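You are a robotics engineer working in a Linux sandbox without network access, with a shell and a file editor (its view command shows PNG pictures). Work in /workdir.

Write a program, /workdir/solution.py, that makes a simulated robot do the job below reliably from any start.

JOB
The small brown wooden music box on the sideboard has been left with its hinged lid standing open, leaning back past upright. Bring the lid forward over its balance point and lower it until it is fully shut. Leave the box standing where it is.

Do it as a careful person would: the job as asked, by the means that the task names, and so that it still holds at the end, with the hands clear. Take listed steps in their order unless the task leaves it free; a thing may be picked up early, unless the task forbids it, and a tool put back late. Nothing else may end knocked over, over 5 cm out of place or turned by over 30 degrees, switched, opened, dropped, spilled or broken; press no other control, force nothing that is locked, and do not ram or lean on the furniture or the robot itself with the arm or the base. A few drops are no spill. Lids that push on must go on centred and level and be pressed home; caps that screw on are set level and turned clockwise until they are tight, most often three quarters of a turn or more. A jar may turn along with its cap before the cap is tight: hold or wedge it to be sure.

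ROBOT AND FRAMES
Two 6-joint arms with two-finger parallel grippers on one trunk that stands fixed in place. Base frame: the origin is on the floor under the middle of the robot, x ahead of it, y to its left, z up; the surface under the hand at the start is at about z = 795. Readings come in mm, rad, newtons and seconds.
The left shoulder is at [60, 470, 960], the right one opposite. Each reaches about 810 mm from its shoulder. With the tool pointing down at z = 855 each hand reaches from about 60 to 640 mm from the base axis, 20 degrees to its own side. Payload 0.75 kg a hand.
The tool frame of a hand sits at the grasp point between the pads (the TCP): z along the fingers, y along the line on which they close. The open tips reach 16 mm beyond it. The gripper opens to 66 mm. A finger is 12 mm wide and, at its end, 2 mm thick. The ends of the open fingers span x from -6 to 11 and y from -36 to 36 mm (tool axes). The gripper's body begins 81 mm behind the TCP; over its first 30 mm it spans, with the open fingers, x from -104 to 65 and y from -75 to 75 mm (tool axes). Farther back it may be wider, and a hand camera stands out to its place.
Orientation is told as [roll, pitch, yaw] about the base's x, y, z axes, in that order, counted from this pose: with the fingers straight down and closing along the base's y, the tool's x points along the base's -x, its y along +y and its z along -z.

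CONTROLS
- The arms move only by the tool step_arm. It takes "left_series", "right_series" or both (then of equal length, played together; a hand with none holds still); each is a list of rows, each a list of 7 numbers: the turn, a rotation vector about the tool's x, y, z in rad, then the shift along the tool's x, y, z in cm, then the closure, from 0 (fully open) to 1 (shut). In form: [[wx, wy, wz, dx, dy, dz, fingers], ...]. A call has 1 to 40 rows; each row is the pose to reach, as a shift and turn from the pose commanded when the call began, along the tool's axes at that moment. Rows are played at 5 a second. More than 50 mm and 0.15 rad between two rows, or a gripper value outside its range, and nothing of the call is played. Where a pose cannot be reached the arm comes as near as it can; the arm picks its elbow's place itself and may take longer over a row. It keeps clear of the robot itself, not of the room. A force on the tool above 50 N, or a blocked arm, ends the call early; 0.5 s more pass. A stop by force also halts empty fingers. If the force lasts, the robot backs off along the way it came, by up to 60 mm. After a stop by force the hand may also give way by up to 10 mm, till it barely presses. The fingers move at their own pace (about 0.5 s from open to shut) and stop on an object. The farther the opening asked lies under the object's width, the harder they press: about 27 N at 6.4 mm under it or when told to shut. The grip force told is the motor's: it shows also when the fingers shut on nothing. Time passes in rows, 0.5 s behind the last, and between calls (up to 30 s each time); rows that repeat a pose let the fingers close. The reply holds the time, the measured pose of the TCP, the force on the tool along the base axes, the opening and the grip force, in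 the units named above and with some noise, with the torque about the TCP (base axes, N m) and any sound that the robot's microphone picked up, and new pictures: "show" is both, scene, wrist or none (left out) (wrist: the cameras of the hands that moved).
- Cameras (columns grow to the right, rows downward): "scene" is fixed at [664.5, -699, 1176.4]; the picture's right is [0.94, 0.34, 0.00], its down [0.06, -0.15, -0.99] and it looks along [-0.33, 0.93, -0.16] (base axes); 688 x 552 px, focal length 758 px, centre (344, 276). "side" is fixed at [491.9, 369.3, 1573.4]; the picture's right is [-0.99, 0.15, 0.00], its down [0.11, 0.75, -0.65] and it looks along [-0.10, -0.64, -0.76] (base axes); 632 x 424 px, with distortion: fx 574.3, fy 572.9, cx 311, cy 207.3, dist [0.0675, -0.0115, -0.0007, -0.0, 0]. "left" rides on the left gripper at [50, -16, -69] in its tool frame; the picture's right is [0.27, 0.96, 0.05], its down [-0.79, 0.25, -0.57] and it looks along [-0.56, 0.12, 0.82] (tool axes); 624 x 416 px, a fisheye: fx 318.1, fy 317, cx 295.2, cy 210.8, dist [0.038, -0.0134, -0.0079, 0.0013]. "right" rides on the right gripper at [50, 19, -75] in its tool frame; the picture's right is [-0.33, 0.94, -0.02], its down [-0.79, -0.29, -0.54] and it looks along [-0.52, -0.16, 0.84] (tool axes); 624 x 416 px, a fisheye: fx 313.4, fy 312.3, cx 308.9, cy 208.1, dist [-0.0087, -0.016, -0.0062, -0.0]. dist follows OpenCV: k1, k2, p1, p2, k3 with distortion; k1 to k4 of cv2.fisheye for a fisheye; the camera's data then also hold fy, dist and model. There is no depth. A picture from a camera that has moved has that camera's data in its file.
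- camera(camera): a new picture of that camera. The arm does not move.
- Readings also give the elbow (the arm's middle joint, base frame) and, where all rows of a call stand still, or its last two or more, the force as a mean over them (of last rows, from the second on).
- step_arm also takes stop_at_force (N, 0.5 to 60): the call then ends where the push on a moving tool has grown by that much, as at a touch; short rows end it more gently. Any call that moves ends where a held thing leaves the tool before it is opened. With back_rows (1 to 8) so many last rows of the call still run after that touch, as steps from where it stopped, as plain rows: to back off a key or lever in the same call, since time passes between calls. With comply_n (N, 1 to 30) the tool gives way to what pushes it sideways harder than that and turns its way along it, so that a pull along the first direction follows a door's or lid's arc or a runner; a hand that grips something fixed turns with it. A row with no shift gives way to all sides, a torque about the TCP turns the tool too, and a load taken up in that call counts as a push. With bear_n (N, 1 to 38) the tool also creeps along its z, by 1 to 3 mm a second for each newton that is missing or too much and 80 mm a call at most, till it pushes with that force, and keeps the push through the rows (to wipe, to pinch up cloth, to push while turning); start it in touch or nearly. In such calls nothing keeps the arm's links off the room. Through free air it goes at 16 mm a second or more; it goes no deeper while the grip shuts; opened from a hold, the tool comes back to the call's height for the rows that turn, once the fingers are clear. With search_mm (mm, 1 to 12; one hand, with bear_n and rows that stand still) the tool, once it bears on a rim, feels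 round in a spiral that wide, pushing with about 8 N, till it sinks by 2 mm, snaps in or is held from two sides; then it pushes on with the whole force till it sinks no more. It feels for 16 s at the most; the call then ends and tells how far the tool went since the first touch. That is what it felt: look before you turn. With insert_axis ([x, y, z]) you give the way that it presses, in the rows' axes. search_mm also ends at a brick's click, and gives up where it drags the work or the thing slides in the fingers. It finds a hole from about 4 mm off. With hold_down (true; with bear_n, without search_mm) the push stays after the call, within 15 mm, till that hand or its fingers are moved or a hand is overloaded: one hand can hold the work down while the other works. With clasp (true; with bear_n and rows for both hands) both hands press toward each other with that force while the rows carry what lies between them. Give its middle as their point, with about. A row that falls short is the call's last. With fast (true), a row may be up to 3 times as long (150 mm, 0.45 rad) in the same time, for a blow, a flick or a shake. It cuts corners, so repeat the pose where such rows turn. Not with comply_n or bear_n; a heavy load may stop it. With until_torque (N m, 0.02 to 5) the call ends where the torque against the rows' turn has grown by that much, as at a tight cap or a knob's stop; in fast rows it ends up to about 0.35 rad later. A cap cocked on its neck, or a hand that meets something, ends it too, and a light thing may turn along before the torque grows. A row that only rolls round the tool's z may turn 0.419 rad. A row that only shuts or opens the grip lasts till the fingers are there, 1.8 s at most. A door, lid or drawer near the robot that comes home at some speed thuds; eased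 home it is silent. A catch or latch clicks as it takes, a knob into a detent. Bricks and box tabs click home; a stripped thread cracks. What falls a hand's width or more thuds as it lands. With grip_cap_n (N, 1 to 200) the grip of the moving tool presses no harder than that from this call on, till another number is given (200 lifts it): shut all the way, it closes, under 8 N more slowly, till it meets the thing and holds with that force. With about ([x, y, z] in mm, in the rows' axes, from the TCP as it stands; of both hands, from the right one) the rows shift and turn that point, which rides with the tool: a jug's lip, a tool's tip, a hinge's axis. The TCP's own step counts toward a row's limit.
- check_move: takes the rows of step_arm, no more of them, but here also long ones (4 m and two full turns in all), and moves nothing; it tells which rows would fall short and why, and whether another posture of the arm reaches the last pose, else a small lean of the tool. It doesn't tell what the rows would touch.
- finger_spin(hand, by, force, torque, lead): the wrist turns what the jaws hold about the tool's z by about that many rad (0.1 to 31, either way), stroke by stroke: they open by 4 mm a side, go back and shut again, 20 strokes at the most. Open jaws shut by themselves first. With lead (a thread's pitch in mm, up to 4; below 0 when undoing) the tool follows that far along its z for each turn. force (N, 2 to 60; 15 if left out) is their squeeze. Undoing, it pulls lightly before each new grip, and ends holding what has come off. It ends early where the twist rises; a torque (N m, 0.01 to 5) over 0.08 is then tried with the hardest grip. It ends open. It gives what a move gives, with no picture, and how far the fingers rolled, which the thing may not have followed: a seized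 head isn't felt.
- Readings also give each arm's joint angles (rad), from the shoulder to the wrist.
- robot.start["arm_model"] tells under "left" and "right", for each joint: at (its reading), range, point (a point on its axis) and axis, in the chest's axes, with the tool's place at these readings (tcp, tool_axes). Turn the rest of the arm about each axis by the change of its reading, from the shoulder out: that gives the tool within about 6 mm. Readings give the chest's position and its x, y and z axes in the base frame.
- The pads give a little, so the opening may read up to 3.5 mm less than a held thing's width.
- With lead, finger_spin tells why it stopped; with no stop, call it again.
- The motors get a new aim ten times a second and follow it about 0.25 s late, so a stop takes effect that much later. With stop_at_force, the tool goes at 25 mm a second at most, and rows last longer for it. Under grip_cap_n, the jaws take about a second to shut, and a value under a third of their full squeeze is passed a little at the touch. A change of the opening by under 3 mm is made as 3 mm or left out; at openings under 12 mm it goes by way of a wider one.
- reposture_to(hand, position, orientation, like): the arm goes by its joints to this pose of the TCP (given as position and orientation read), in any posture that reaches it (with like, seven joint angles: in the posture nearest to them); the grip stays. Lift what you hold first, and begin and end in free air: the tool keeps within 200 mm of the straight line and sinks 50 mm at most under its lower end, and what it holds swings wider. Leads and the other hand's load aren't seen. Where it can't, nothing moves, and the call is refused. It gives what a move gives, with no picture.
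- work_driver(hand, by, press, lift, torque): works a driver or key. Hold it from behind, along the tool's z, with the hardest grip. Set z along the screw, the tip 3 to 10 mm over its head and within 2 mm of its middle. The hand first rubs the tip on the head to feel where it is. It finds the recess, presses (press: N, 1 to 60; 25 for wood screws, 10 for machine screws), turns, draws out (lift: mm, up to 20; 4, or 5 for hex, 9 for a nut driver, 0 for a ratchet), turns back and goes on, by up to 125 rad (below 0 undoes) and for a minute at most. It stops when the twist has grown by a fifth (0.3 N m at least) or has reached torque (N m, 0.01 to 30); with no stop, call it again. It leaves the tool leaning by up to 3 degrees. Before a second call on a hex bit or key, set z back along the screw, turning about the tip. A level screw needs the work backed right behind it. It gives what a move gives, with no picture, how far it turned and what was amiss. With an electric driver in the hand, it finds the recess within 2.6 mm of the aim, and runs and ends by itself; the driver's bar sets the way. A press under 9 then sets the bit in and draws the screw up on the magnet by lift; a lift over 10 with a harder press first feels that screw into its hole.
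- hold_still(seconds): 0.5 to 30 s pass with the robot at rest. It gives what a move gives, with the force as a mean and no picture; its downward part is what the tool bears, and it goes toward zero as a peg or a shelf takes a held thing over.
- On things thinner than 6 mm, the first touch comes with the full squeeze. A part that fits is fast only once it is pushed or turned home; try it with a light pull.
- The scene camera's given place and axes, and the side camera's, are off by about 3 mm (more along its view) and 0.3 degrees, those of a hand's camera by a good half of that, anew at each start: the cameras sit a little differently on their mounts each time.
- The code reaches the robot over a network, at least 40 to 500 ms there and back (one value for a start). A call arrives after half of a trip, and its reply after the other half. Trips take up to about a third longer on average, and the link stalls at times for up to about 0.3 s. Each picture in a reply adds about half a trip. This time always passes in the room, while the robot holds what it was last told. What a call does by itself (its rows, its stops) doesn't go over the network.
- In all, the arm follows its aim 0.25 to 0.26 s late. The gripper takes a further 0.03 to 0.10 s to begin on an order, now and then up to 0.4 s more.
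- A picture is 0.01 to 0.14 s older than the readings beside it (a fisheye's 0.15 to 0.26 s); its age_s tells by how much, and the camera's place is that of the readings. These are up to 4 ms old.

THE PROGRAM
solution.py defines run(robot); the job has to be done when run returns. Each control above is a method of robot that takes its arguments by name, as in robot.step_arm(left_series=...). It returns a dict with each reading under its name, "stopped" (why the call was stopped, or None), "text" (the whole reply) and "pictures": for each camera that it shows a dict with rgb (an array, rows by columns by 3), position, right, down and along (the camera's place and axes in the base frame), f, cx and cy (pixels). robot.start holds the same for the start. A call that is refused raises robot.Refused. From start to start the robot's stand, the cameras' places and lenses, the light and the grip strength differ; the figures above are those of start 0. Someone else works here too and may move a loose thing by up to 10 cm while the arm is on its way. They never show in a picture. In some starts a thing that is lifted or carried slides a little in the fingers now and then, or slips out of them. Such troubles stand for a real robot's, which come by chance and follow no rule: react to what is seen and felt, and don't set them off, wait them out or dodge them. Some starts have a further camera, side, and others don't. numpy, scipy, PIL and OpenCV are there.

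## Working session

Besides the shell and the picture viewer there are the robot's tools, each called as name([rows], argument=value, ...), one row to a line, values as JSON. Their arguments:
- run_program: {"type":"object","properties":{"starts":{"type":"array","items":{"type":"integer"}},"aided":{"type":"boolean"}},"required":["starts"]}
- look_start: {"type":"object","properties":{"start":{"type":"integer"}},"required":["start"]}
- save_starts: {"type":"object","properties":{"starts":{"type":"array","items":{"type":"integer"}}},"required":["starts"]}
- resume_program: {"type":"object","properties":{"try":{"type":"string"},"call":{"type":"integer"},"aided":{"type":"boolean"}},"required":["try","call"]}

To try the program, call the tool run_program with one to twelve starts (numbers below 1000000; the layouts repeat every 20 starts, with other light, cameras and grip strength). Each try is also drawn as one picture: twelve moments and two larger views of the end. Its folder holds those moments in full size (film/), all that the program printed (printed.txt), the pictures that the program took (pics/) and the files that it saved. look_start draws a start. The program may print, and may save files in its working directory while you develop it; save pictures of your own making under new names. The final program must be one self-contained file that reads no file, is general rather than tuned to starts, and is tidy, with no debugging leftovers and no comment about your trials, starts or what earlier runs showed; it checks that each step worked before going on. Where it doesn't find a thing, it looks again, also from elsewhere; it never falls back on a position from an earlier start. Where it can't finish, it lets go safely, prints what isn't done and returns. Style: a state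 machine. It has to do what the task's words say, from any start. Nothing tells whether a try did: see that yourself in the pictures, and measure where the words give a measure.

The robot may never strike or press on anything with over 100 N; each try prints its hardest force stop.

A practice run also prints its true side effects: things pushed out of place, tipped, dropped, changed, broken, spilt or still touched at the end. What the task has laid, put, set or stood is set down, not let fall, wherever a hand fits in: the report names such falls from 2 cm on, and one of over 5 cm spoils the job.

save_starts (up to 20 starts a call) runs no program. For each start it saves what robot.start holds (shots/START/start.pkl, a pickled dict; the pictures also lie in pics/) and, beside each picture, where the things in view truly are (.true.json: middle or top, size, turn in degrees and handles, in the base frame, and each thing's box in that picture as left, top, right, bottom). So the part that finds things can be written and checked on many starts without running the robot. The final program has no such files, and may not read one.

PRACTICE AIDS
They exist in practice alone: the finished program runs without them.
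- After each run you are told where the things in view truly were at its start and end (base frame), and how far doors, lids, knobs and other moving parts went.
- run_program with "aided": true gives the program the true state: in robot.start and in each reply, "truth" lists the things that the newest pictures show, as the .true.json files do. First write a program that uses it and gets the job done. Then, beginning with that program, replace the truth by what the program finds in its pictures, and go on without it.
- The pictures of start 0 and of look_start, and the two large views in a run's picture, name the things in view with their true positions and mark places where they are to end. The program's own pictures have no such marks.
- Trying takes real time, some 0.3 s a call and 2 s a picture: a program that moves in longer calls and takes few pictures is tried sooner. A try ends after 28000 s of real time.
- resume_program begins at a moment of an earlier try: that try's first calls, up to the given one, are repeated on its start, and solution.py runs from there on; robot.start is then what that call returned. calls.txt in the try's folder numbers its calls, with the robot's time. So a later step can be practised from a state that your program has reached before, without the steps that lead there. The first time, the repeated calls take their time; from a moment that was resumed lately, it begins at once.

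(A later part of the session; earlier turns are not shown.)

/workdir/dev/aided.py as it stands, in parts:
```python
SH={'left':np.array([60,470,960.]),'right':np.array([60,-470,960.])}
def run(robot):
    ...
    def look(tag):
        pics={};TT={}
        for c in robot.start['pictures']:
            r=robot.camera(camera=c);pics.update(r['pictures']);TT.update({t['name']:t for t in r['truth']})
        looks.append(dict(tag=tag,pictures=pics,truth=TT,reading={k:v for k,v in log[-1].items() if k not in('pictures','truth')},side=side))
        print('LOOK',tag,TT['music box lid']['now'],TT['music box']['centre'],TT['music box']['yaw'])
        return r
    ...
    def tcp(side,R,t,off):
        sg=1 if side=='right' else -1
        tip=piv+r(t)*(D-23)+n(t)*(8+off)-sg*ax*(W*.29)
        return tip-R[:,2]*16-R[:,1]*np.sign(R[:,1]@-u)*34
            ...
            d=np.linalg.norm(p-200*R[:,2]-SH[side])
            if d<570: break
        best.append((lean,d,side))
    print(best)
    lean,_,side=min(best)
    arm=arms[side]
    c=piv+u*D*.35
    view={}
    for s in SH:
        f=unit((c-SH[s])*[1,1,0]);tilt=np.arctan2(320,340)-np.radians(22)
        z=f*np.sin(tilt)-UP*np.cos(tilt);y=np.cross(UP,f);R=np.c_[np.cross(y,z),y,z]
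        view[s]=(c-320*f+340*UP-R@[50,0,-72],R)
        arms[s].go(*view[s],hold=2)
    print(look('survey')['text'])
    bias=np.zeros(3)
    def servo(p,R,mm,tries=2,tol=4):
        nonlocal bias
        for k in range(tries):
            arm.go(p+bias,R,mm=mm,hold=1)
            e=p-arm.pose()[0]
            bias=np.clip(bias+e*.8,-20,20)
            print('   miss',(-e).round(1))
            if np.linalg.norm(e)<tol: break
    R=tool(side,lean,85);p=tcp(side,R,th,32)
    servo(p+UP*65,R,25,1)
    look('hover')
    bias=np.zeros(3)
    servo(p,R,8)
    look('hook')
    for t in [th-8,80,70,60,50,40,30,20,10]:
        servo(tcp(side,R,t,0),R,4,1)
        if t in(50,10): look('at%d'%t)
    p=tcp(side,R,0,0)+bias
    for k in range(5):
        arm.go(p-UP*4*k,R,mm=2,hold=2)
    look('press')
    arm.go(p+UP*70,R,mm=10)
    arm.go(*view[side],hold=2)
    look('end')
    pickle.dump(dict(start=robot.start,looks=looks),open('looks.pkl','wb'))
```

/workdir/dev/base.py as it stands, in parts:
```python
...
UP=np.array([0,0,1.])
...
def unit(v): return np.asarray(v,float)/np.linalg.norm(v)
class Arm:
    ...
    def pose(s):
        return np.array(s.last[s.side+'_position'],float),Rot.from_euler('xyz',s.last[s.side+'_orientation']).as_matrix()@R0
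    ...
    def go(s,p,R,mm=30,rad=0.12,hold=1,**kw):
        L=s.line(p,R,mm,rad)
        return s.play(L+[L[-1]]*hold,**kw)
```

run_program(starts=[27,17,38,9], aided=true)

```text
start 27: the program ran to its end; ended at 55 s after 49 calls; force stops 0; side effects: none; picture: runs/004_start27/film.png
truly, at the start (base frame, mm): music box lid middle [498.0, -52.0, 831.0], turned to 100.0 degrees (shut 0.0, open 100.0); music box crank middle [433.0, -126.0, 739.0], turned to 0.0 degrees (shut 0.0, open 360.0); music box drum middle [460.0, -40.0, 759.0], turned to 0.0 degrees (shut 0.0, open 360.0); music box middle [445.0, -35.0, 749.0], turned -107.0 degrees; framed print middle [527.0, 290.0, 810.0], turned -38.0 degrees
truly, at the end (base frame, mm): music box lid middle [437.0, -35.0, 789.0], turned to -0.0 degrees (shut 0.0, open 100.0); framed print middle [527.0, 290.0, 810.0], turned -38.0 degrees; music box crank middle [427.0, -127.0, 739.0], turned to -0.0 degrees (shut 0.0, open 360.0); music box middle [441.0, -37.0, 749.0], turned -109.0 degrees
truly, parts that move: music box lid turns from 0 (shut) to 100 (open) degrees: 100 at the start, -0 to 100 on the way, -0 at the end; music box crank turns from 0 (shut) to 360 (open) degrees: 0 at the start, 0 to 0 on the way, -0 at the end; music box drum turns from 0 (shut) to 360 (open) degrees: 0 at the start, -0.1 to 0 on the way, -0.1 at the end; east sideboard drawer slides from 0 (shut) to 268 (open) mm: 0 at the start, 0 to 0 on the way, 0 at the end
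1.6  1.4 -0. ] F [18.9, 15.4, -5.1] gap 66.0 0.1 lid 93.5 [444.0, -36.0, 749.0] []
   miss [  0.1  -7.2 -25.7]
t 22.6 p [437.2 -75.8 850.1] err [ -0.2  -6.3 -22.2] [-1.9  1.5 -0.3] F [1.8, 0.6, -10.6] gap 66.0 0.0 lid 79.1 [442.0, -35.0, 749.0] []
   miss [-1.4 -2.2 -9.1]
t 24.1 p [429.8 -68.6 857.9] err [  1.4  -4.  -19.9] [-1.6  1.2 -0.2] F [10.7, 7.9, -7.7] gap 66.0 0.1 lid 71.8 [442.0, -35.0, 749.0] []
   miss [1.3 1.9 0.1]
t 25.7 p [419.5 -66.5 858.4] err [  2.   -3.3 -16.1] [-1.5  1.1 -0.1] F [16.8, 16.4, -2.6] gap 66.0 0.1 lid 62.6 [442.0, -35.0, 749.0] []
   miss [0.8 1.  3.8]
t 27.4 p [408.5 -63.7 852.6] err [  0.8  -2.5 -13.8] [-1.3  1.   0.1] F [14.2, 16.2, -1.6] gap 66.0 0.0 lid 50.9 [442.0, -35.0, 749.0] []
   miss [-1.1  1.1  3. ]
LOOK at50 50.8 [442.0, -35.0, 749.0] -109.0
t 30.4 p [401.7 -61.9 845.5] err [  1.3  -2.3 -12. ] [-1.3  0.9 -0. ] F [14.4, 14.5, -2.4] gap 66.0 0.1 lid 41.5 [442.0, -35.0, 749.0] []
   miss [0.3 0.4 2.4]
t 32.2 p [394.3 -59.7 837.5] err [  1.   -1.8 -10.2] [-1.1  0.7  0.2] F [12.2, 12.8, -1.4] gap 66.0 0.0 lid 30.9 [442.0, -35.0, 749.0] []
   miss [-0.2  0.5  2.3]
t 33.9 p [389.3 -58.8 830.9] err [ 1.4 -2.2 -5.8] [-0.8  0.4  0.1] F [7.5, 7.6, 0.2] gap 66.0 0.1 lid 23.3 [442.0, -35.0, 749.0] []
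   miss [ 0.3 -0.2  4.8]
t 35.6 p [387.9 -55.7 827.7] err [ 4.2 -0.5  4.7] [ 0.  -0.2 -0.1] F [5.0, 4.1, 4.9] gap 66.0 0.0 lid 19.6 [442.0, -35.0, 749.0] []
   miss [ 2.8  1.7 11.5]
LOOK at10 19.5 [442.0, -35.0, 749.0] -109.0
t 40.4 p [382.5 -53.7 811.3] err [3.3 2.2 8. ] [ 0.4 -0.4  0.2] F [0.6, -0.8, 5.8] gap 66.0 0.1 lid 2.8 [442.0, -35.0, 749.0] []
t 41.9 p [382.  -53.7 808.2] err [2.8 2.2 8.9] [ 0.4 -0.4  0.2] F [1.1, 0.4, 6.6] gap 66.0 0.0 lid -0.0 [442.0, -35.0, 749.0] []
t 43.5 p [382.8 -53.2 807.8] err [ 3.6  2.7 12.5] [ 0.7 -0.6 -0.1] F [-1.4, -0.3, 11.0] gap 65.6 0.1 lid -0.0 [442.0, -35.0, 749.0] []
t 45.0 p [383.7 -52.  807.7] err [ 4.5  3.9 16.4] [ 1. -1. -0.] F [-2.6, -2.0, 14.2] gap 65.6 0.0 lid -0.0 [443.0, -34.0, 749.0] []
t 46.5 p [384.3 -51.  807.6] err [ 5.1  4.9 20.3] [ 1.2 -1.3 -0. ] F [-1.5, -1.9, 17.6] gap 65.6 0.1 lid -0.0 [443.0, -34.0, 749.0] []
LOOK press -0.0 [443.0, -34.0, 749.0] -109.0
t 50.7 p [377.6 -59.7 854.7] err [ -1.6  -3.8 -18.6] [-1.9  1.1  0.2] F [0.8, 1.7, -9.1] gap 66.0 0.0 lid -0.0 [441.0, -37.0, 749.0] []
t 53.8 p [ 289.9 -218.2 1074. ] err [-0.1  2.9 -2. ] [-0.4 -0.2  0.3] F [8.7, 10.9, 3.5] gap 66.0 0.0 lid -0.0 [441.0, -37.0, 749.0] []
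LOOK end -0.0 [441.0, -37.0, 749.0] -109.0

start 17: the program ran to its end; ended at 47 s after 49 calls; force stops 0; side effects: none; picture: runs/004_start17/film.png
truly, at the start (base frame, mm): music box lid middle [580.0, -48.0, 947.0], turned to 93.2 degrees (shut 0.0, open 100.0); music box crank middle [507.0, -133.0, 838.0], turned to -0.0 degrees (shut 0.0, open 360.0); music box drum middle [542.0, -34.0, 862.0], turned to 0.0 degrees (shut 0.0, open 360.0); music box middle [525.0, -28.0, 851.0], turned -110.0 degrees; book middle [642.0, -292.0, 906.0], turned -57.0 degrees; preserve jar lid middle [706.0, -121.0, 907.0], turned -151.0 degrees; east sideboard drawer middle [474.0, -78.0, 692.0], slid to 0.0 (shut 0.0, open 299.0); framed print middle [619.0, 347.0, 917.0], turned -89.0 degrees
truly, at the end (base frame, mm): music box lid middle [520.0, -26.0, 897.0], turned to -0.0 degrees (shut 0.0, open 100.0); music box crank middle [507.0, -133.0, 838.0], turned to 0.0 degrees (shut 0.0, open 360.0); book middle [642.0, -292.0, 906.0], turned -57.0 degrees; framed print middle [619.0, 347.0, 917.0], turned -89.0 degrees; music box middle [525.0, -28.0, 851.0], turned -110.0 degrees; lid middle [703.0, 118.0, 924.0], turned 24.0 degrees; preserve jar lid middle [706.0, -121.0, 907.0], turned -151.0 degrees
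truly, parts that move: music box lid turns from 0 (shut) to 100 (open) degrees: 93.2 at the start, -0 to 93.2 on the way, -0 at the end; music box crank turns from 0 (shut) to 360 (open) degrees: -0 at the start, -0 to -0 on the way, 0 at the end; music box drum turns from 0 (shut) to 360 (open) degrees: 0 at the start, 0 to 0 on the way, 0 at the end; east sideboard drawer slides from 0 (shut) to 299 (open) mm: 0 at the start, 0 to 0 on the way, 0 at the end
1] F [21.9, 12.3, -0.8] gap 66.0 0.0 lid 77.4 [525.0, -28.0, 851.0] []
   miss [  4.3  -2.8 -25.6]
t 18.7 p [517.3 -80.8 967.9] err [  3.9  -2.5 -21.6] [-0.9  1.7 -0.3] F [10.2, 5.1, -5.9] gap 66.0 0.0 lid 69.6 [525.0, -28.0, 851.0] []
   miss [ 0.5 -1.  -8.6]
t 20.3 p [504.1 -74.3 975.8] err [  3.4  -1.3 -18.5] [-1.   1.5 -0.1] F [20.4, 12.0, 0.8] gap 66.0 0.0 lid 59.9 [525.0, -28.0, 851.0] []
   miss [-0.5  1.   1.3]
t 21.9 p [492.9 -71.1 972.2] err [  3.5  -1.5 -16.8] [-1.   1.4 -0.1] F [19.3, 11.8, 0.0] gap 66.0 0.1 lid 49.6 [525.0, -28.0, 851.0] []
   miss [0. 0. 2.]
t 23.5 p [481.2 -66.7 964.7] err [  2.6  -1.  -16.3] [-1.1  1.3  0.1] F [16.9, 12.2, -0.5] gap 66.0 0.0 lid 37.4 [525.0, -28.0, 851.0] []
   miss [-0.9  0.5  0.9]
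LOOK at50 37.4 [525.0, -28.0, 851.0] -110.0
t 25.8 p [471.7 -62.7 956.7] err [  2.   -0.1 -15.4] [-1.2  1.2  0.1] F [16.7, 12.7, -0.6] gap 66.0 0.0 lid 27.0 [525.0, -28.0, 851.0] []
   miss [-0.7  1.   1.1]
t 27.4 p [464.  -61.1 946.5] err [  1.8  -0.6 -14.8] [-1.   1.3 -0.2] F [16.7, 11.8, 0.0] gap 66.0 0.1 lid 16.5 [525.0, -28.0, 851.0] []
   miss [-0.3 -0.3  0.8]
t 29.0 p [457.8 -59.2 936.5] err [  1.8  -1.3 -12.9] [-0.9  1.2 -0.2] F [14.8, 11.6, -1.1] gap 66.0 0.1 lid 8.0 [525.0, -28.0, 851.0] []
   miss [-0.1 -0.7  2.1]
t 30.6 p [452.8 -56.2 929.4] err [ 1.1 -0.4 -6. ] [-0.4  0.7 -0.2] F [10.3, 8.0, 0.9] gap 66.0 0.1 lid 2.3 [525.0, -28.0, 851.0] []
   miss [-0.7  0.7  7.3]
LOOK at10 2.3 [525.0, -28.0, 851.0] -110.0
t 34.2 p [452.7 -54.5 925.4] err [2.8 0.9 8.7] [ 0.7 -0.6  0. ] F [6.0, 2.9, 9.0] gap 65.9 0.0 lid -0.0 [525.0, -28.0, 851.0] []
t 35.6 p [453.  -54.  925.3] err [ 3.1  1.4 12.6] [ 0.9 -0.9 -0. ] F [1.5, 0.7, 9.6] gap 66.0 0.1 lid -0.0 [525.0, -28.0, 851.0] []
t 37.0 p [453.7 -53.7 925. ] err [ 3.8  1.7 16.3] [ 1.2 -1.2 -0.1] F [1.8, -0.6, 12.4] gap 65.9 0.1 lid -0.0 [525.0, -28.0, 851.0] []
t 38.5 p [454.4 -53.2 924.8] err [ 4.5  2.2 20.1] [ 1.4 -1.6 -0. ] F [1.0, -1.4, 13.8] gap 65.8 0.1 lid -0.0 [525.0, -28.0, 851.0] []
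t 39.9 p [455.3 -52.6 924.7] err [ 5.4  2.8 24. ] [ 1.6 -1.8  0. ] F [-0.2, -2.4, 15.5] gap 65.8 0.0 lid -0.0 [525.0, -28.0, 851.0] []
LOOK press -0.0 [525.0, -28.0, 851.0] -110.0
t 43.1 p [449.6 -56.4 965.8] err [ -0.3  -1.  -20.9] [-1.4  1.7 -0.1] F [2.0, 0.9, -8.7] gap 66.0 0.1 lid -0.0 [525.0, -28.0, 851.0] []
t 45.9 p [ 359.9 -195.6 1172.2] err [  3.    4.2 -10.8] [-0.9  0.9  0.4] F [0.6, 1.1, -8.9] gap 66.0 0.1 lid -0.0 [525.0, -28.0, 851.0] []
LOOK end -0.0 [525.0, -28.0, 851.0] -110.0

start 38: the program ran to its end; ended at 52 s after 49 calls; force stops 0; side effects: none; picture: runs/004_start38/film.png
truly, at the start (base frame, mm): music box lid middle [509.0, 168.0, 934.0], turned to 92.2 degrees (shut 0.0, open 100.0); music box drum middle [487.0, 138.0, 851.0], turned to 0.0 degrees (shut 0.0, open 360.0); music box middle [476.0, 123.0, 840.0], turned -36.0 degrees; yarn cone middle [618.0, 318.0, 881.0], turned 176.0 degrees; framed print middle [546.0, 487.0, 905.0], turned -142.0 degrees; music box crank middle [569.0, 78.0, 828.0], turned to -0.0 degrees (shut 0.0, open 360.0); east sideboard drawer middle [462.0, 63.0, 684.0], slid to 0.0 (shut 0.0, open 294.0); preserve jar lid middle [692.0, 10.0, 917.0], turned 121.0 degrees
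truly, at the end (base frame, mm): music box lid middle [473.0, 119.0, 886.0], turned to -0.0 degrees (shut 0.0, open 100.0); music box middle [476.0, 123.0, 840.0], turned -36.0 degrees; framed print middle [546.0, 487.0, 905.0], turned -142.0 degrees; music box crank middle [569.0, 78.0, 828.0], turned to -0.0 degrees (shut 0.0, open 360.0); preserve jar lid middle [692.0, 10.0, 917.0], turned 121.0 degrees; yarn cone middle [618.0, 318.0, 881.0], turned 176.0 degrees
truly, parts that move: music box lid turns from 0 (shut) to 100 (open) degrees: 92.2 at the start, -0 to 92.2 on the way, -0 at the end; music box drum turns from 0 (shut) to 360 (open) degrees: 0 at the start, 0 to 0 on the way, 0 at the end; music box crank turns from 0 (shut) to 360 (open) degrees: -0 at the start, -0 to -0 on the way, -0 at the end; east sideboard drawer slides from 0 (shut) to 294 (open) mm: 0 at the start, 0 to 0 on the way, 0 at the end
5 1.4 3.8] [-0.5 -0.5 -0.1] F [-8.5, 8.5, -1.3] gap 65.9 0.1 lid 88.6 [476.0, 123.0, 840.0] []
   miss [ 1.7  3.  -2.8]
t 20.7 p [445.9 158.  964.9] err [0.2 3.  2.2] [-0.2 -0.2 -0.1] F [-14.8, 14.4, -6.1] gap 65.9 0.2 lid 82.3 [476.0, 123.0, 840.0] []
   miss [-0.9  2.2 -2.1]
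t 22.4 p [439.  145.6 964.9] err [0.  2.6 2.5] [-0.2 -0.1  0. ] F [-13.8, 15.4, -5.0] gap 65.9 0.1 lid 70.5 [476.0, 123.0, 840.0] []
   miss [-0.4 -0.  -0.2]
t 24.1 p [431.9 136.5 961.3] err [-0.3  3.3  2.9] [-0.1  0.   0. ] F [-8.2, 10.7, -1.8] gap 65.9 0.1 lid 60.5 [476.0, 123.0, 840.0] []
   miss [-0.3  0.7  0.3]
t 25.8 p [426.  126.4 955.7] err [0.2 2.8 3.7] [-0.1 -0.   0. ] F [-7.5, 9.3, 0.8] gap 65.9 0.0 lid 49.8 [476.0, 123.0, 840.0] []
   miss [ 0.4 -0.3  0.9]
LOOK at50 49.7 [476.0, 123.0, 840.0] -36.0
t 28.8 p [422.  116.3 950.2] err [2.3 0.5 6.9] [-0.5 -0.5 -0.1] F [2.0, -2.0, 6.0] gap 65.9 0.1 lid 40.2 [476.0, 123.0, 840.0] []
   miss [ 2.2 -2.4  3.4]
t 30.5 p [414.9 110.5 938.7] err [ 2.  -0.4  7.8] [-0.5 -0.5  0. ] F [2.9, -2.8, 7.0] gap 65.9 0.1 lid 28.0 [476.0, 123.0, 840.0] []
   miss [ 0.1 -1.3  1.5]
t 32.2 p [410.7 107.  925.2] err [1.8 0.4 6.5] [-0.5 -0.5  0. ] F [3.7, -2.7, 6.2] gap 65.9 0.1 lid 15.4 [476.0, 123.0, 840.0] []
   miss [-0.2  0.5 -1. ]
t 33.9 p [408.7 102.4 914.9] err [ 2.4 -0.   7.3] [-0.6 -0.5  0. ] F [2.7, -2.6, 6.7] gap 65.9 0.1 lid 5.7 [476.0, 123.0, 840.0] []
   miss [ 0.6 -0.3  0.6]
LOOK at10 5.6 [476.0, 123.0, 840.0] -36.0
t 37.7 p [408.1 101.3 908.1] err [ 3.7  0.6 13.5] [-0.6 -1.   0.5] F [3.6, -5.8, 18.9] gap 65.9 0.0 lid -0.0 [476.0, 123.0, 840.0] ['heard: thud']
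t 39.2 p [408.1 101.3 908.1] err [ 3.7  0.6 17.5] [-0.8 -1.3  0.5] F [4.1, -3.5, 21.5] gap 65.9 0.0 lid -0.0 [476.0, 123.0, 840.0] []
t 40.7 p [408.4 101.1 908. ] err [ 4.   0.4 21.4] [-0.9 -1.4  0.8] F [1.0, -2.9, 27.0] gap 65.9 0.0 lid -0.0 [476.0, 123.0, 840.0] []
t 42.3 p [408.4 101.1 908.1] err [ 4.   0.4 25.5] [-1.2 -1.6  0.9] F [-0.3, -2.3, 30.5] gap 65.9 0.4 lid -0.0 [476.0, 123.0, 840.0] []
t 43.8 p [408.6 101.  908. ] err [ 4.2  0.3 29.4] [-1.4 -1.9  1. ] F [-2.6, -1.1, 35.5] gap 65.9 0.2 lid -0.0 [476.0, 123.0, 840.0] []
LOOK press -0.0 [476.0, 123.0, 840.0] -36.0
t 47.8 p [404.8 103.1 945.4] err [  0.4   2.4 -19.2] [1.9 1.3 0.3] F [-0.3, 1.2, -9.4] gap 65.9 0.1 lid -0.0 [476.0, 123.0, 840.0] []
t 51.1 p [ 292.6  287.1 1165.7] err [ 1.8 -1.5 -6.3] [0.7 0.8 0.1] F [0.9, -2.8, -7.3] gap 65.9 0.1 lid -0.0 [476.0, 123.0, 840.0] []
LOOK end -0.0 [476.0, 123.0, 840.0] -36.0

start 9: the program ran to its end; ended at 52 s after 49 calls; force stops 0; side effects: none; picture: runs/004_start9/film.png
truly, at the start (base frame, mm): music box lid middle [524.0, -58.0, 920.0], turned to 92.9 degrees (shut 0.0, open 100.0); music box crank middle [450.0, -131.0, 818.0], turned to -0.0 degrees (shut 0.0, open 360.0); washing-up liquid middle [650.0, -244.0, 907.0], turned -39.0 degrees; music box drum middle [491.0, -43.0, 840.0], turned to 0.0 degrees (shut 0.0, open 360.0); music box middle [475.0, -35.0, 829.0], turned -115.0 degrees; framed print middle [557.0, 325.0, 894.0], turned -47.0 degrees; juice bottle middle [665.0, 88.0, 918.0], turned 151.0 degrees; east sideboard drawer middle [432.0, -80.0, 674.0], slid to 0.0 (shut 0.0, open 292.0)
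truly, at the end (base frame, mm): music box lid middle [471.0, -34.0, 874.0], turned to -0.0 degrees (shut 0.0, open 100.0); framed print middle [557.0, 325.0, 894.0], turned -47.0 degrees; music box crank middle [450.0, -131.0, 818.0], turned to -0.0 degrees (shut 0.0, open 360.0); music box middle [475.0, -35.0, 829.0], turned -115.0 degrees; washing-up liquid middle [650.0, -244.0, 907.0], turned -39.0 degrees; juice bottle middle [665.0, 88.0, 918.0], turned 151.0 degrees
truly, parts that move: music box lid turns from 0 (shut) to 100 (open) degrees: 92.9 at the start, -0 to 92.9 on the way, -0 at the end; music box crank turns from 0 (shut) to 360 (open) degrees: -0 at the start, -0 to -0 on the way, -0 at the end; music box drum turns from 0 (shut) to 360 (open) degrees: 0 at the start, 0 to 0 on the way, -0 at the end; east sideboard drawer slides from 0 (shut) to 292 (open) mm: 0 at the start, 0 to 0 on the way, 0 at the end
2  0. ] F [19.8, 15.5, -0.1] gap 65.9 0.1 lid 85.1 [475.0, -35.0, 829.0] []
   miss [  3.4  -4.5 -22.8]
t 21.1 p [462.  -79.7 940.1] err [  1.6  -4.1 -20.9] [-1.9  1.5 -0. ] F [3.0, 0.7, -7.0] gap 65.9 0.0 lid 75.4 [475.0, -35.0, 829.0] []
   miss [-1.2 -1.4 -9.3]
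t 22.7 p [452.5 -72.1 946.6] err [  1.9  -2.5 -20.1] [-1.8  1.4  0.1] F [3.4, 1.0, -7.4] gap 65.9 0.0 lid 67.3 [475.0, -35.0, 829.0] []
   miss [ 0.1  1.3 -1. ]
t 24.2 p [443.2 -67.7 948.2] err [  2.9  -1.8 -15.6] [-1.6  1.1  0.1] F [17.7, 16.9, 1.4] gap 65.9 0.0 lid 60.2 [475.0, -35.0, 829.0] []
   miss [1.1 0.9 4.3]
t 25.9 p [432.3 -63.6 940.8] err [  2.4  -1.4 -13.9] [-1.5  0.9  0.2] F [16.5, 15.6, 2.4] gap 65.9 0.1 lid 48.4 [475.0, -35.0, 829.0] []
   miss [-0.3  0.6  2.6]
LOOK at50 48.4 [475.0, -35.0, 829.0] -115.0
t 28.7 p [423.8 -59.6 932.7] err [  2.2  -0.8 -12.6] [-1.4  0.8  0.1] F [14.5, 13.6, 1.3] gap 65.9 0.0 lid 37.8 [475.0, -35.0, 829.0] []
   miss [-0.3  0.7  1.8]
t 30.4 p [416.3 -56.9 922.3] err [  1.6  -0.9 -12.6] [-1.4  0.8  0.2] F [13.5, 14.5, 0.4] gap 65.9 0.0 lid 26.6 [475.0, -35.0, 829.0] []
   miss [-0.6  0.1  0.4]
t 31.9 p [411.  -54.5 914.9] err [ 1.6 -1.  -9.6] [-1.3  0.6  0.1] F [12.2, 12.6, 1.2] gap 65.9 0.0 lid 18.6 [475.0, -35.0, 829.0] []
   miss [-0.2 -0.1  3.1]
t 33.6 p [408.  -52.8 907.4] err [ 2.4 -1.3 -3.5] [-0.7  0.2  0.3] F [9.2, 8.1, 3.1] gap 65.9 0.1 lid 11.8 [475.0, -35.0, 829.0] []
   miss [ 0.8 -0.3  6.7]
LOOK at10 11.8 [475.0, -35.0, 829.0] -115.0
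t 37.5 p [404.9 -49.8 899.6] err [2.2 0.4 5.8] [ 0.  -0.4  0.2] F [3.4, 2.9, 7.1] gap 65.9 0.0 lid 4.8 [475.0, -35.0, 829.0] []
t 39.0 p [404.7 -49.8 897.7] err [2.  0.4 7.9] [ 0.1 -0.5  0.2] F [2.3, 2.7, 6.8] gap 65.9 0.2 lid 3.2 [475.0, -35.0, 829.0] []
t 40.5 p [405.  -49.8 894. ] err [2.3 0.4 8.2] [ 0.1 -0.5  0.2] F [2.2, 3.2, 6.9] gap 65.9 0.0 lid 0.2 [475.0, -35.0, 829.0] ['heard: thud']
t 42.0 p [405.8 -49.  893.4] err [ 3.1  1.2 11.6] [ 0.3 -0.9  0.2] F [3.5, 3.1, 9.7] gap 65.9 0.1 lid -0.0 [475.0, -35.0, 829.0] []
t 43.5 p [406.5 -48.5 893.3] err [ 3.8  1.7 15.5] [ 0.7 -1.2  0.3] F [1.9, 2.3, 13.1] gap 65.9 0.0 lid -0.0 [475.0, -35.0, 829.0] []
LOOK press -0.0 [475.0, -35.0, 829.0] -115.0
t 47.4 p [403.2 -52.4 944.5] err [  0.5  -2.2 -19.3] [-2.1  1.1  0.4] F [-1.1, -0.1, -8.3] gap 65.9 0.0 lid -0.0 [475.0, -35.0, 829.0] []
t 50.5 p [ 313.9 -215.2 1152.7] err [ 0.6  1.4 -7.3] [-1.1  0.5  0. ] F [1.0, -0.9, -7.8] gap 65.9 0.1 lid -0.0 [475.0, -35.0, 829.0] []
LOOK end -0.0 [475.0, -35.0, 829.0] -115.0
```

```bash
cd /workdir; cat > dev/mont.py <<'E'
import pickle,sys
from PIL import Image
d=pickle.load(open(sys.argv[1]+'/looks.pkl','rb'))
L=[l for l in d['looks'] if l['tag'] in sys.argv[2:]]
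M=Image.new('RGB',(2000,350*len(L)))
for i,l in enumerate(L):
    for j,(c,p) in enumerate(l['pictures'].items()):
        M.paste(Image.fromarray(p['rgb']).resize((500,350)),(500*j,350*i))
M.save('/tmp/m.png')
E
python3 dev/mont.py runs/004_start9 survey hover hook press end
```

```text
(no output)
```

View /tmp/m.png

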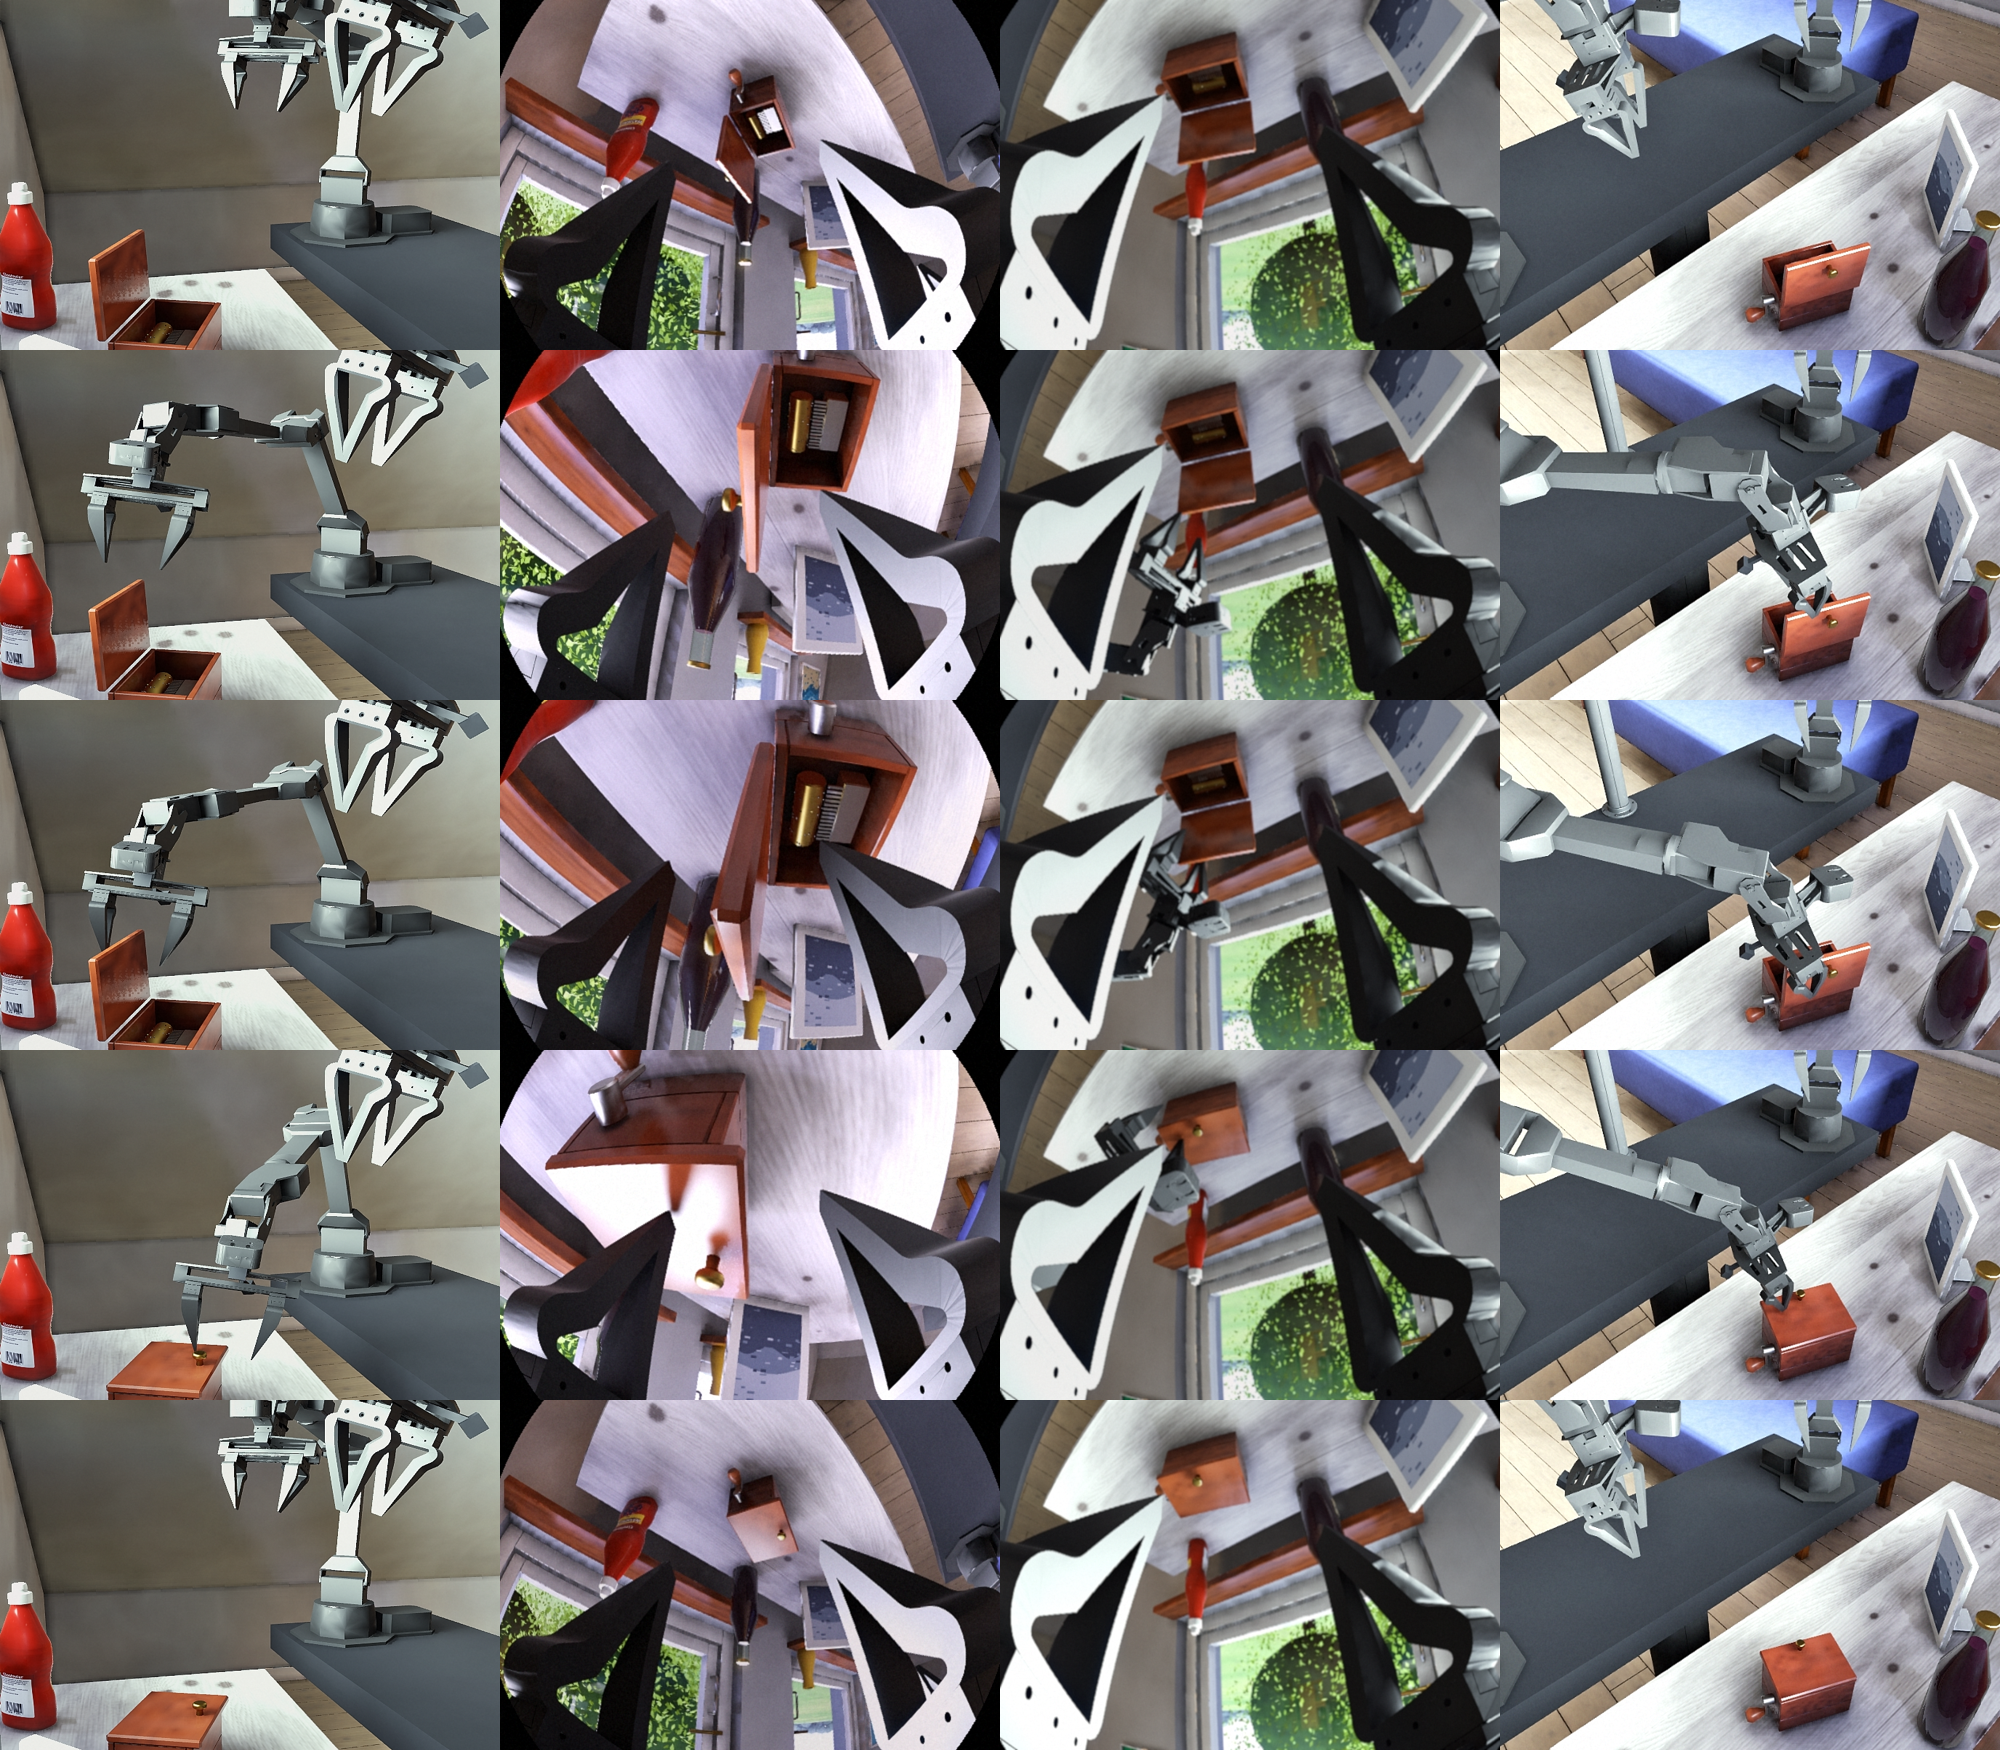

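save_starts(starts=[120,121,122,123,124,125,126,127,128,129,130,131,132,133,134,135,136,137,138,139])

```text
shots/120: start.pkl, pics/000_scene.true.json, pics/000_right.true.json, pics/000_left.true.json, pics/000_side.true.json
shots/121: start.pkl, pics/000_scene.true.json, pics/000_right.true.json, pics/000_left.true.json, pics/000_side.true.json
shots/122: start.pkl, pics/000_scene.true.json, pics/000_right.true.json, pics/000_left.true.json, pics/000_side.true.json
shots/123: start.pkl, pics/000_scene.true.json, pics/000_right.true.json, pics/000_left.true.json, pics/000_side.true.json
shots/124: start.pkl, pics/000_scene.true.json, pics/000_right.true.json, pics/000_left.true.json, pics/000_side.true.json
shots/125: start.pkl, pics/000_scene.true.json, pics/000_right.true.json, pics/000_left.true.json, pics/000_side.true.json
shots/126: start.pkl, pics/000_scene.true.json, pics/000_right.true.json, pics/000_left.true.json, pics/000_side.true.json
shots/127: start.pkl, pics/000_scene.true.json, pics/000_right.true.json, pics/000_left.true.json, pics/000_side.true.json
shots/128: start.pkl, pics/000_scene.true.json, pics/000_right.true.json, pics/000_left.true.json, pics/000_side.true.json
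shots/129: start.pkl, pics/000_scene.true.json, pics/000_right.true.json, pics/000_left.true.json, pics/000_side.true.json
shots/130: start.pkl, pics/000_scene.true.json, pics/000_right.true.json, pics/000_left.true.json, pics/000_side.true.json
shots/131: start.pkl, pics/000_scene.true.json, pics/000_right.true.json, pics/000_left.true.json, pics/000_side.true.json
shots/132: start.pkl, pics/000_scene.true.json, pics/000_right.true.json, pics/000_left.true.json, pics/000_side.true.json
shots/133: start.pkl, pics/000_scene.true.json, pics/000_right.true.json, pics/000_left.true.json, pics/000_side.true.json
shots/134: start.pkl, pics/000_scene.true.json, pics/000_right.true.json, pics/000_left.true.json, pics/000_side.true.json
shots/135: start.pkl, pics/000_scene.true.json, pics/000_right.true.json, pics/000_left.true.json, pics/000_side.true.json
shots/136: start.pkl, pics/000_scene.true.json, pics/000_right.true.json, pics/000_left.true.json, pics/000_side.true.json
shots/137: start.pkl, pics/000_scene.true.json, pics/000_right.true.json, pics/000_left.true.json, pics/000_side.true.json
shots/138: start.pkl, pics/000_scene.true.json, pics/000_right.true.json, pics/000_left.true.json, pics/000_side.true.json
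shots/139: start.pkl, pics/000_scene.true.json, pics/000_right.true.json, pics/000_left.true.json, pics/000_side.true.json
```

```bash
cd /workdir; python3 - <<'E'
s=open('dev/aided.py').read()
a=s.index("    for s in SH:\n        f=unit"); b=s.index("    print(look('survey')")
s=s[:a]+'''    for s in SH:
        p0,R0_=arms[s].pose();eye=R0_.T@(robot.start['pictures'][s]['position']-p0)
        sight=unit(np.array([14,0,16])-eye)
        f=unit((c-SH[s])*[1,1,0]);y=np.cross(UP,f)
        R=Rot.align_vectors([unit(310*f-340*UP),y],[sight,[0,1,0]],weights=[np.inf,1])[0].as_matrix()
        view[s]=(c-310*f+340*UP-R@eye,R)
        arms[s].go(*view[s],hold=2)
'''+s[b:]
a=s.index("    for t in [th-8"); b=s.index("    arm.go(*view[side],hold=2)")
s=s[:a]+'''    for off in [26,20,14,8,3]: servo(tcp(side,R,th,off),R,3,1)
    for t in np.arange(th-4,14,-5.5): servo(tcp(side,R,t,0),R,3.5,1)
    d=unit(arm.pose()[0]-SH[side]);lift=unit(UP-d*d[2])
    zs=[arm.pose()[0][2]]
    for k in range(20):
        arm.go(arm.cp-lift*3,R,mm=.5,hold=2)
        zs.append(arm.pose()[0][2])
        if k and zs[-3]-zs[-1]<1.5 and zs[-1]-arm.cp[2]>14: break
    look('press')
    arm.go(arm.cp+lift*50,R,mm=10)
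    arm.go(arm.cp+UP*70,R,mm=20)
    look('lifted')
'''+s[b:]
s=s.replace("looks=looks)","looks=looks,log=log)").replace("print(look('survey')['text'])","look('survey')")
s+="    print('.'*1500)\n"*0
open('dev/aided.py','w').write(s)
E
sed -i 's/^UP=/np.set_printoptions(suppress=True)\nimport builtins\ndef print(*a):\n    builtins.print(*a,file=open("trace.txt","a"))\n    if a[0]=="LOOK" or "thud" in str(a) or "reach" in str(a): builtins.print(*a)\nUP=/' dev/base.py; cat dev/base.py dev/aided.py > solution.py; python3 -c "import solution"
```

```text
(no output)
```

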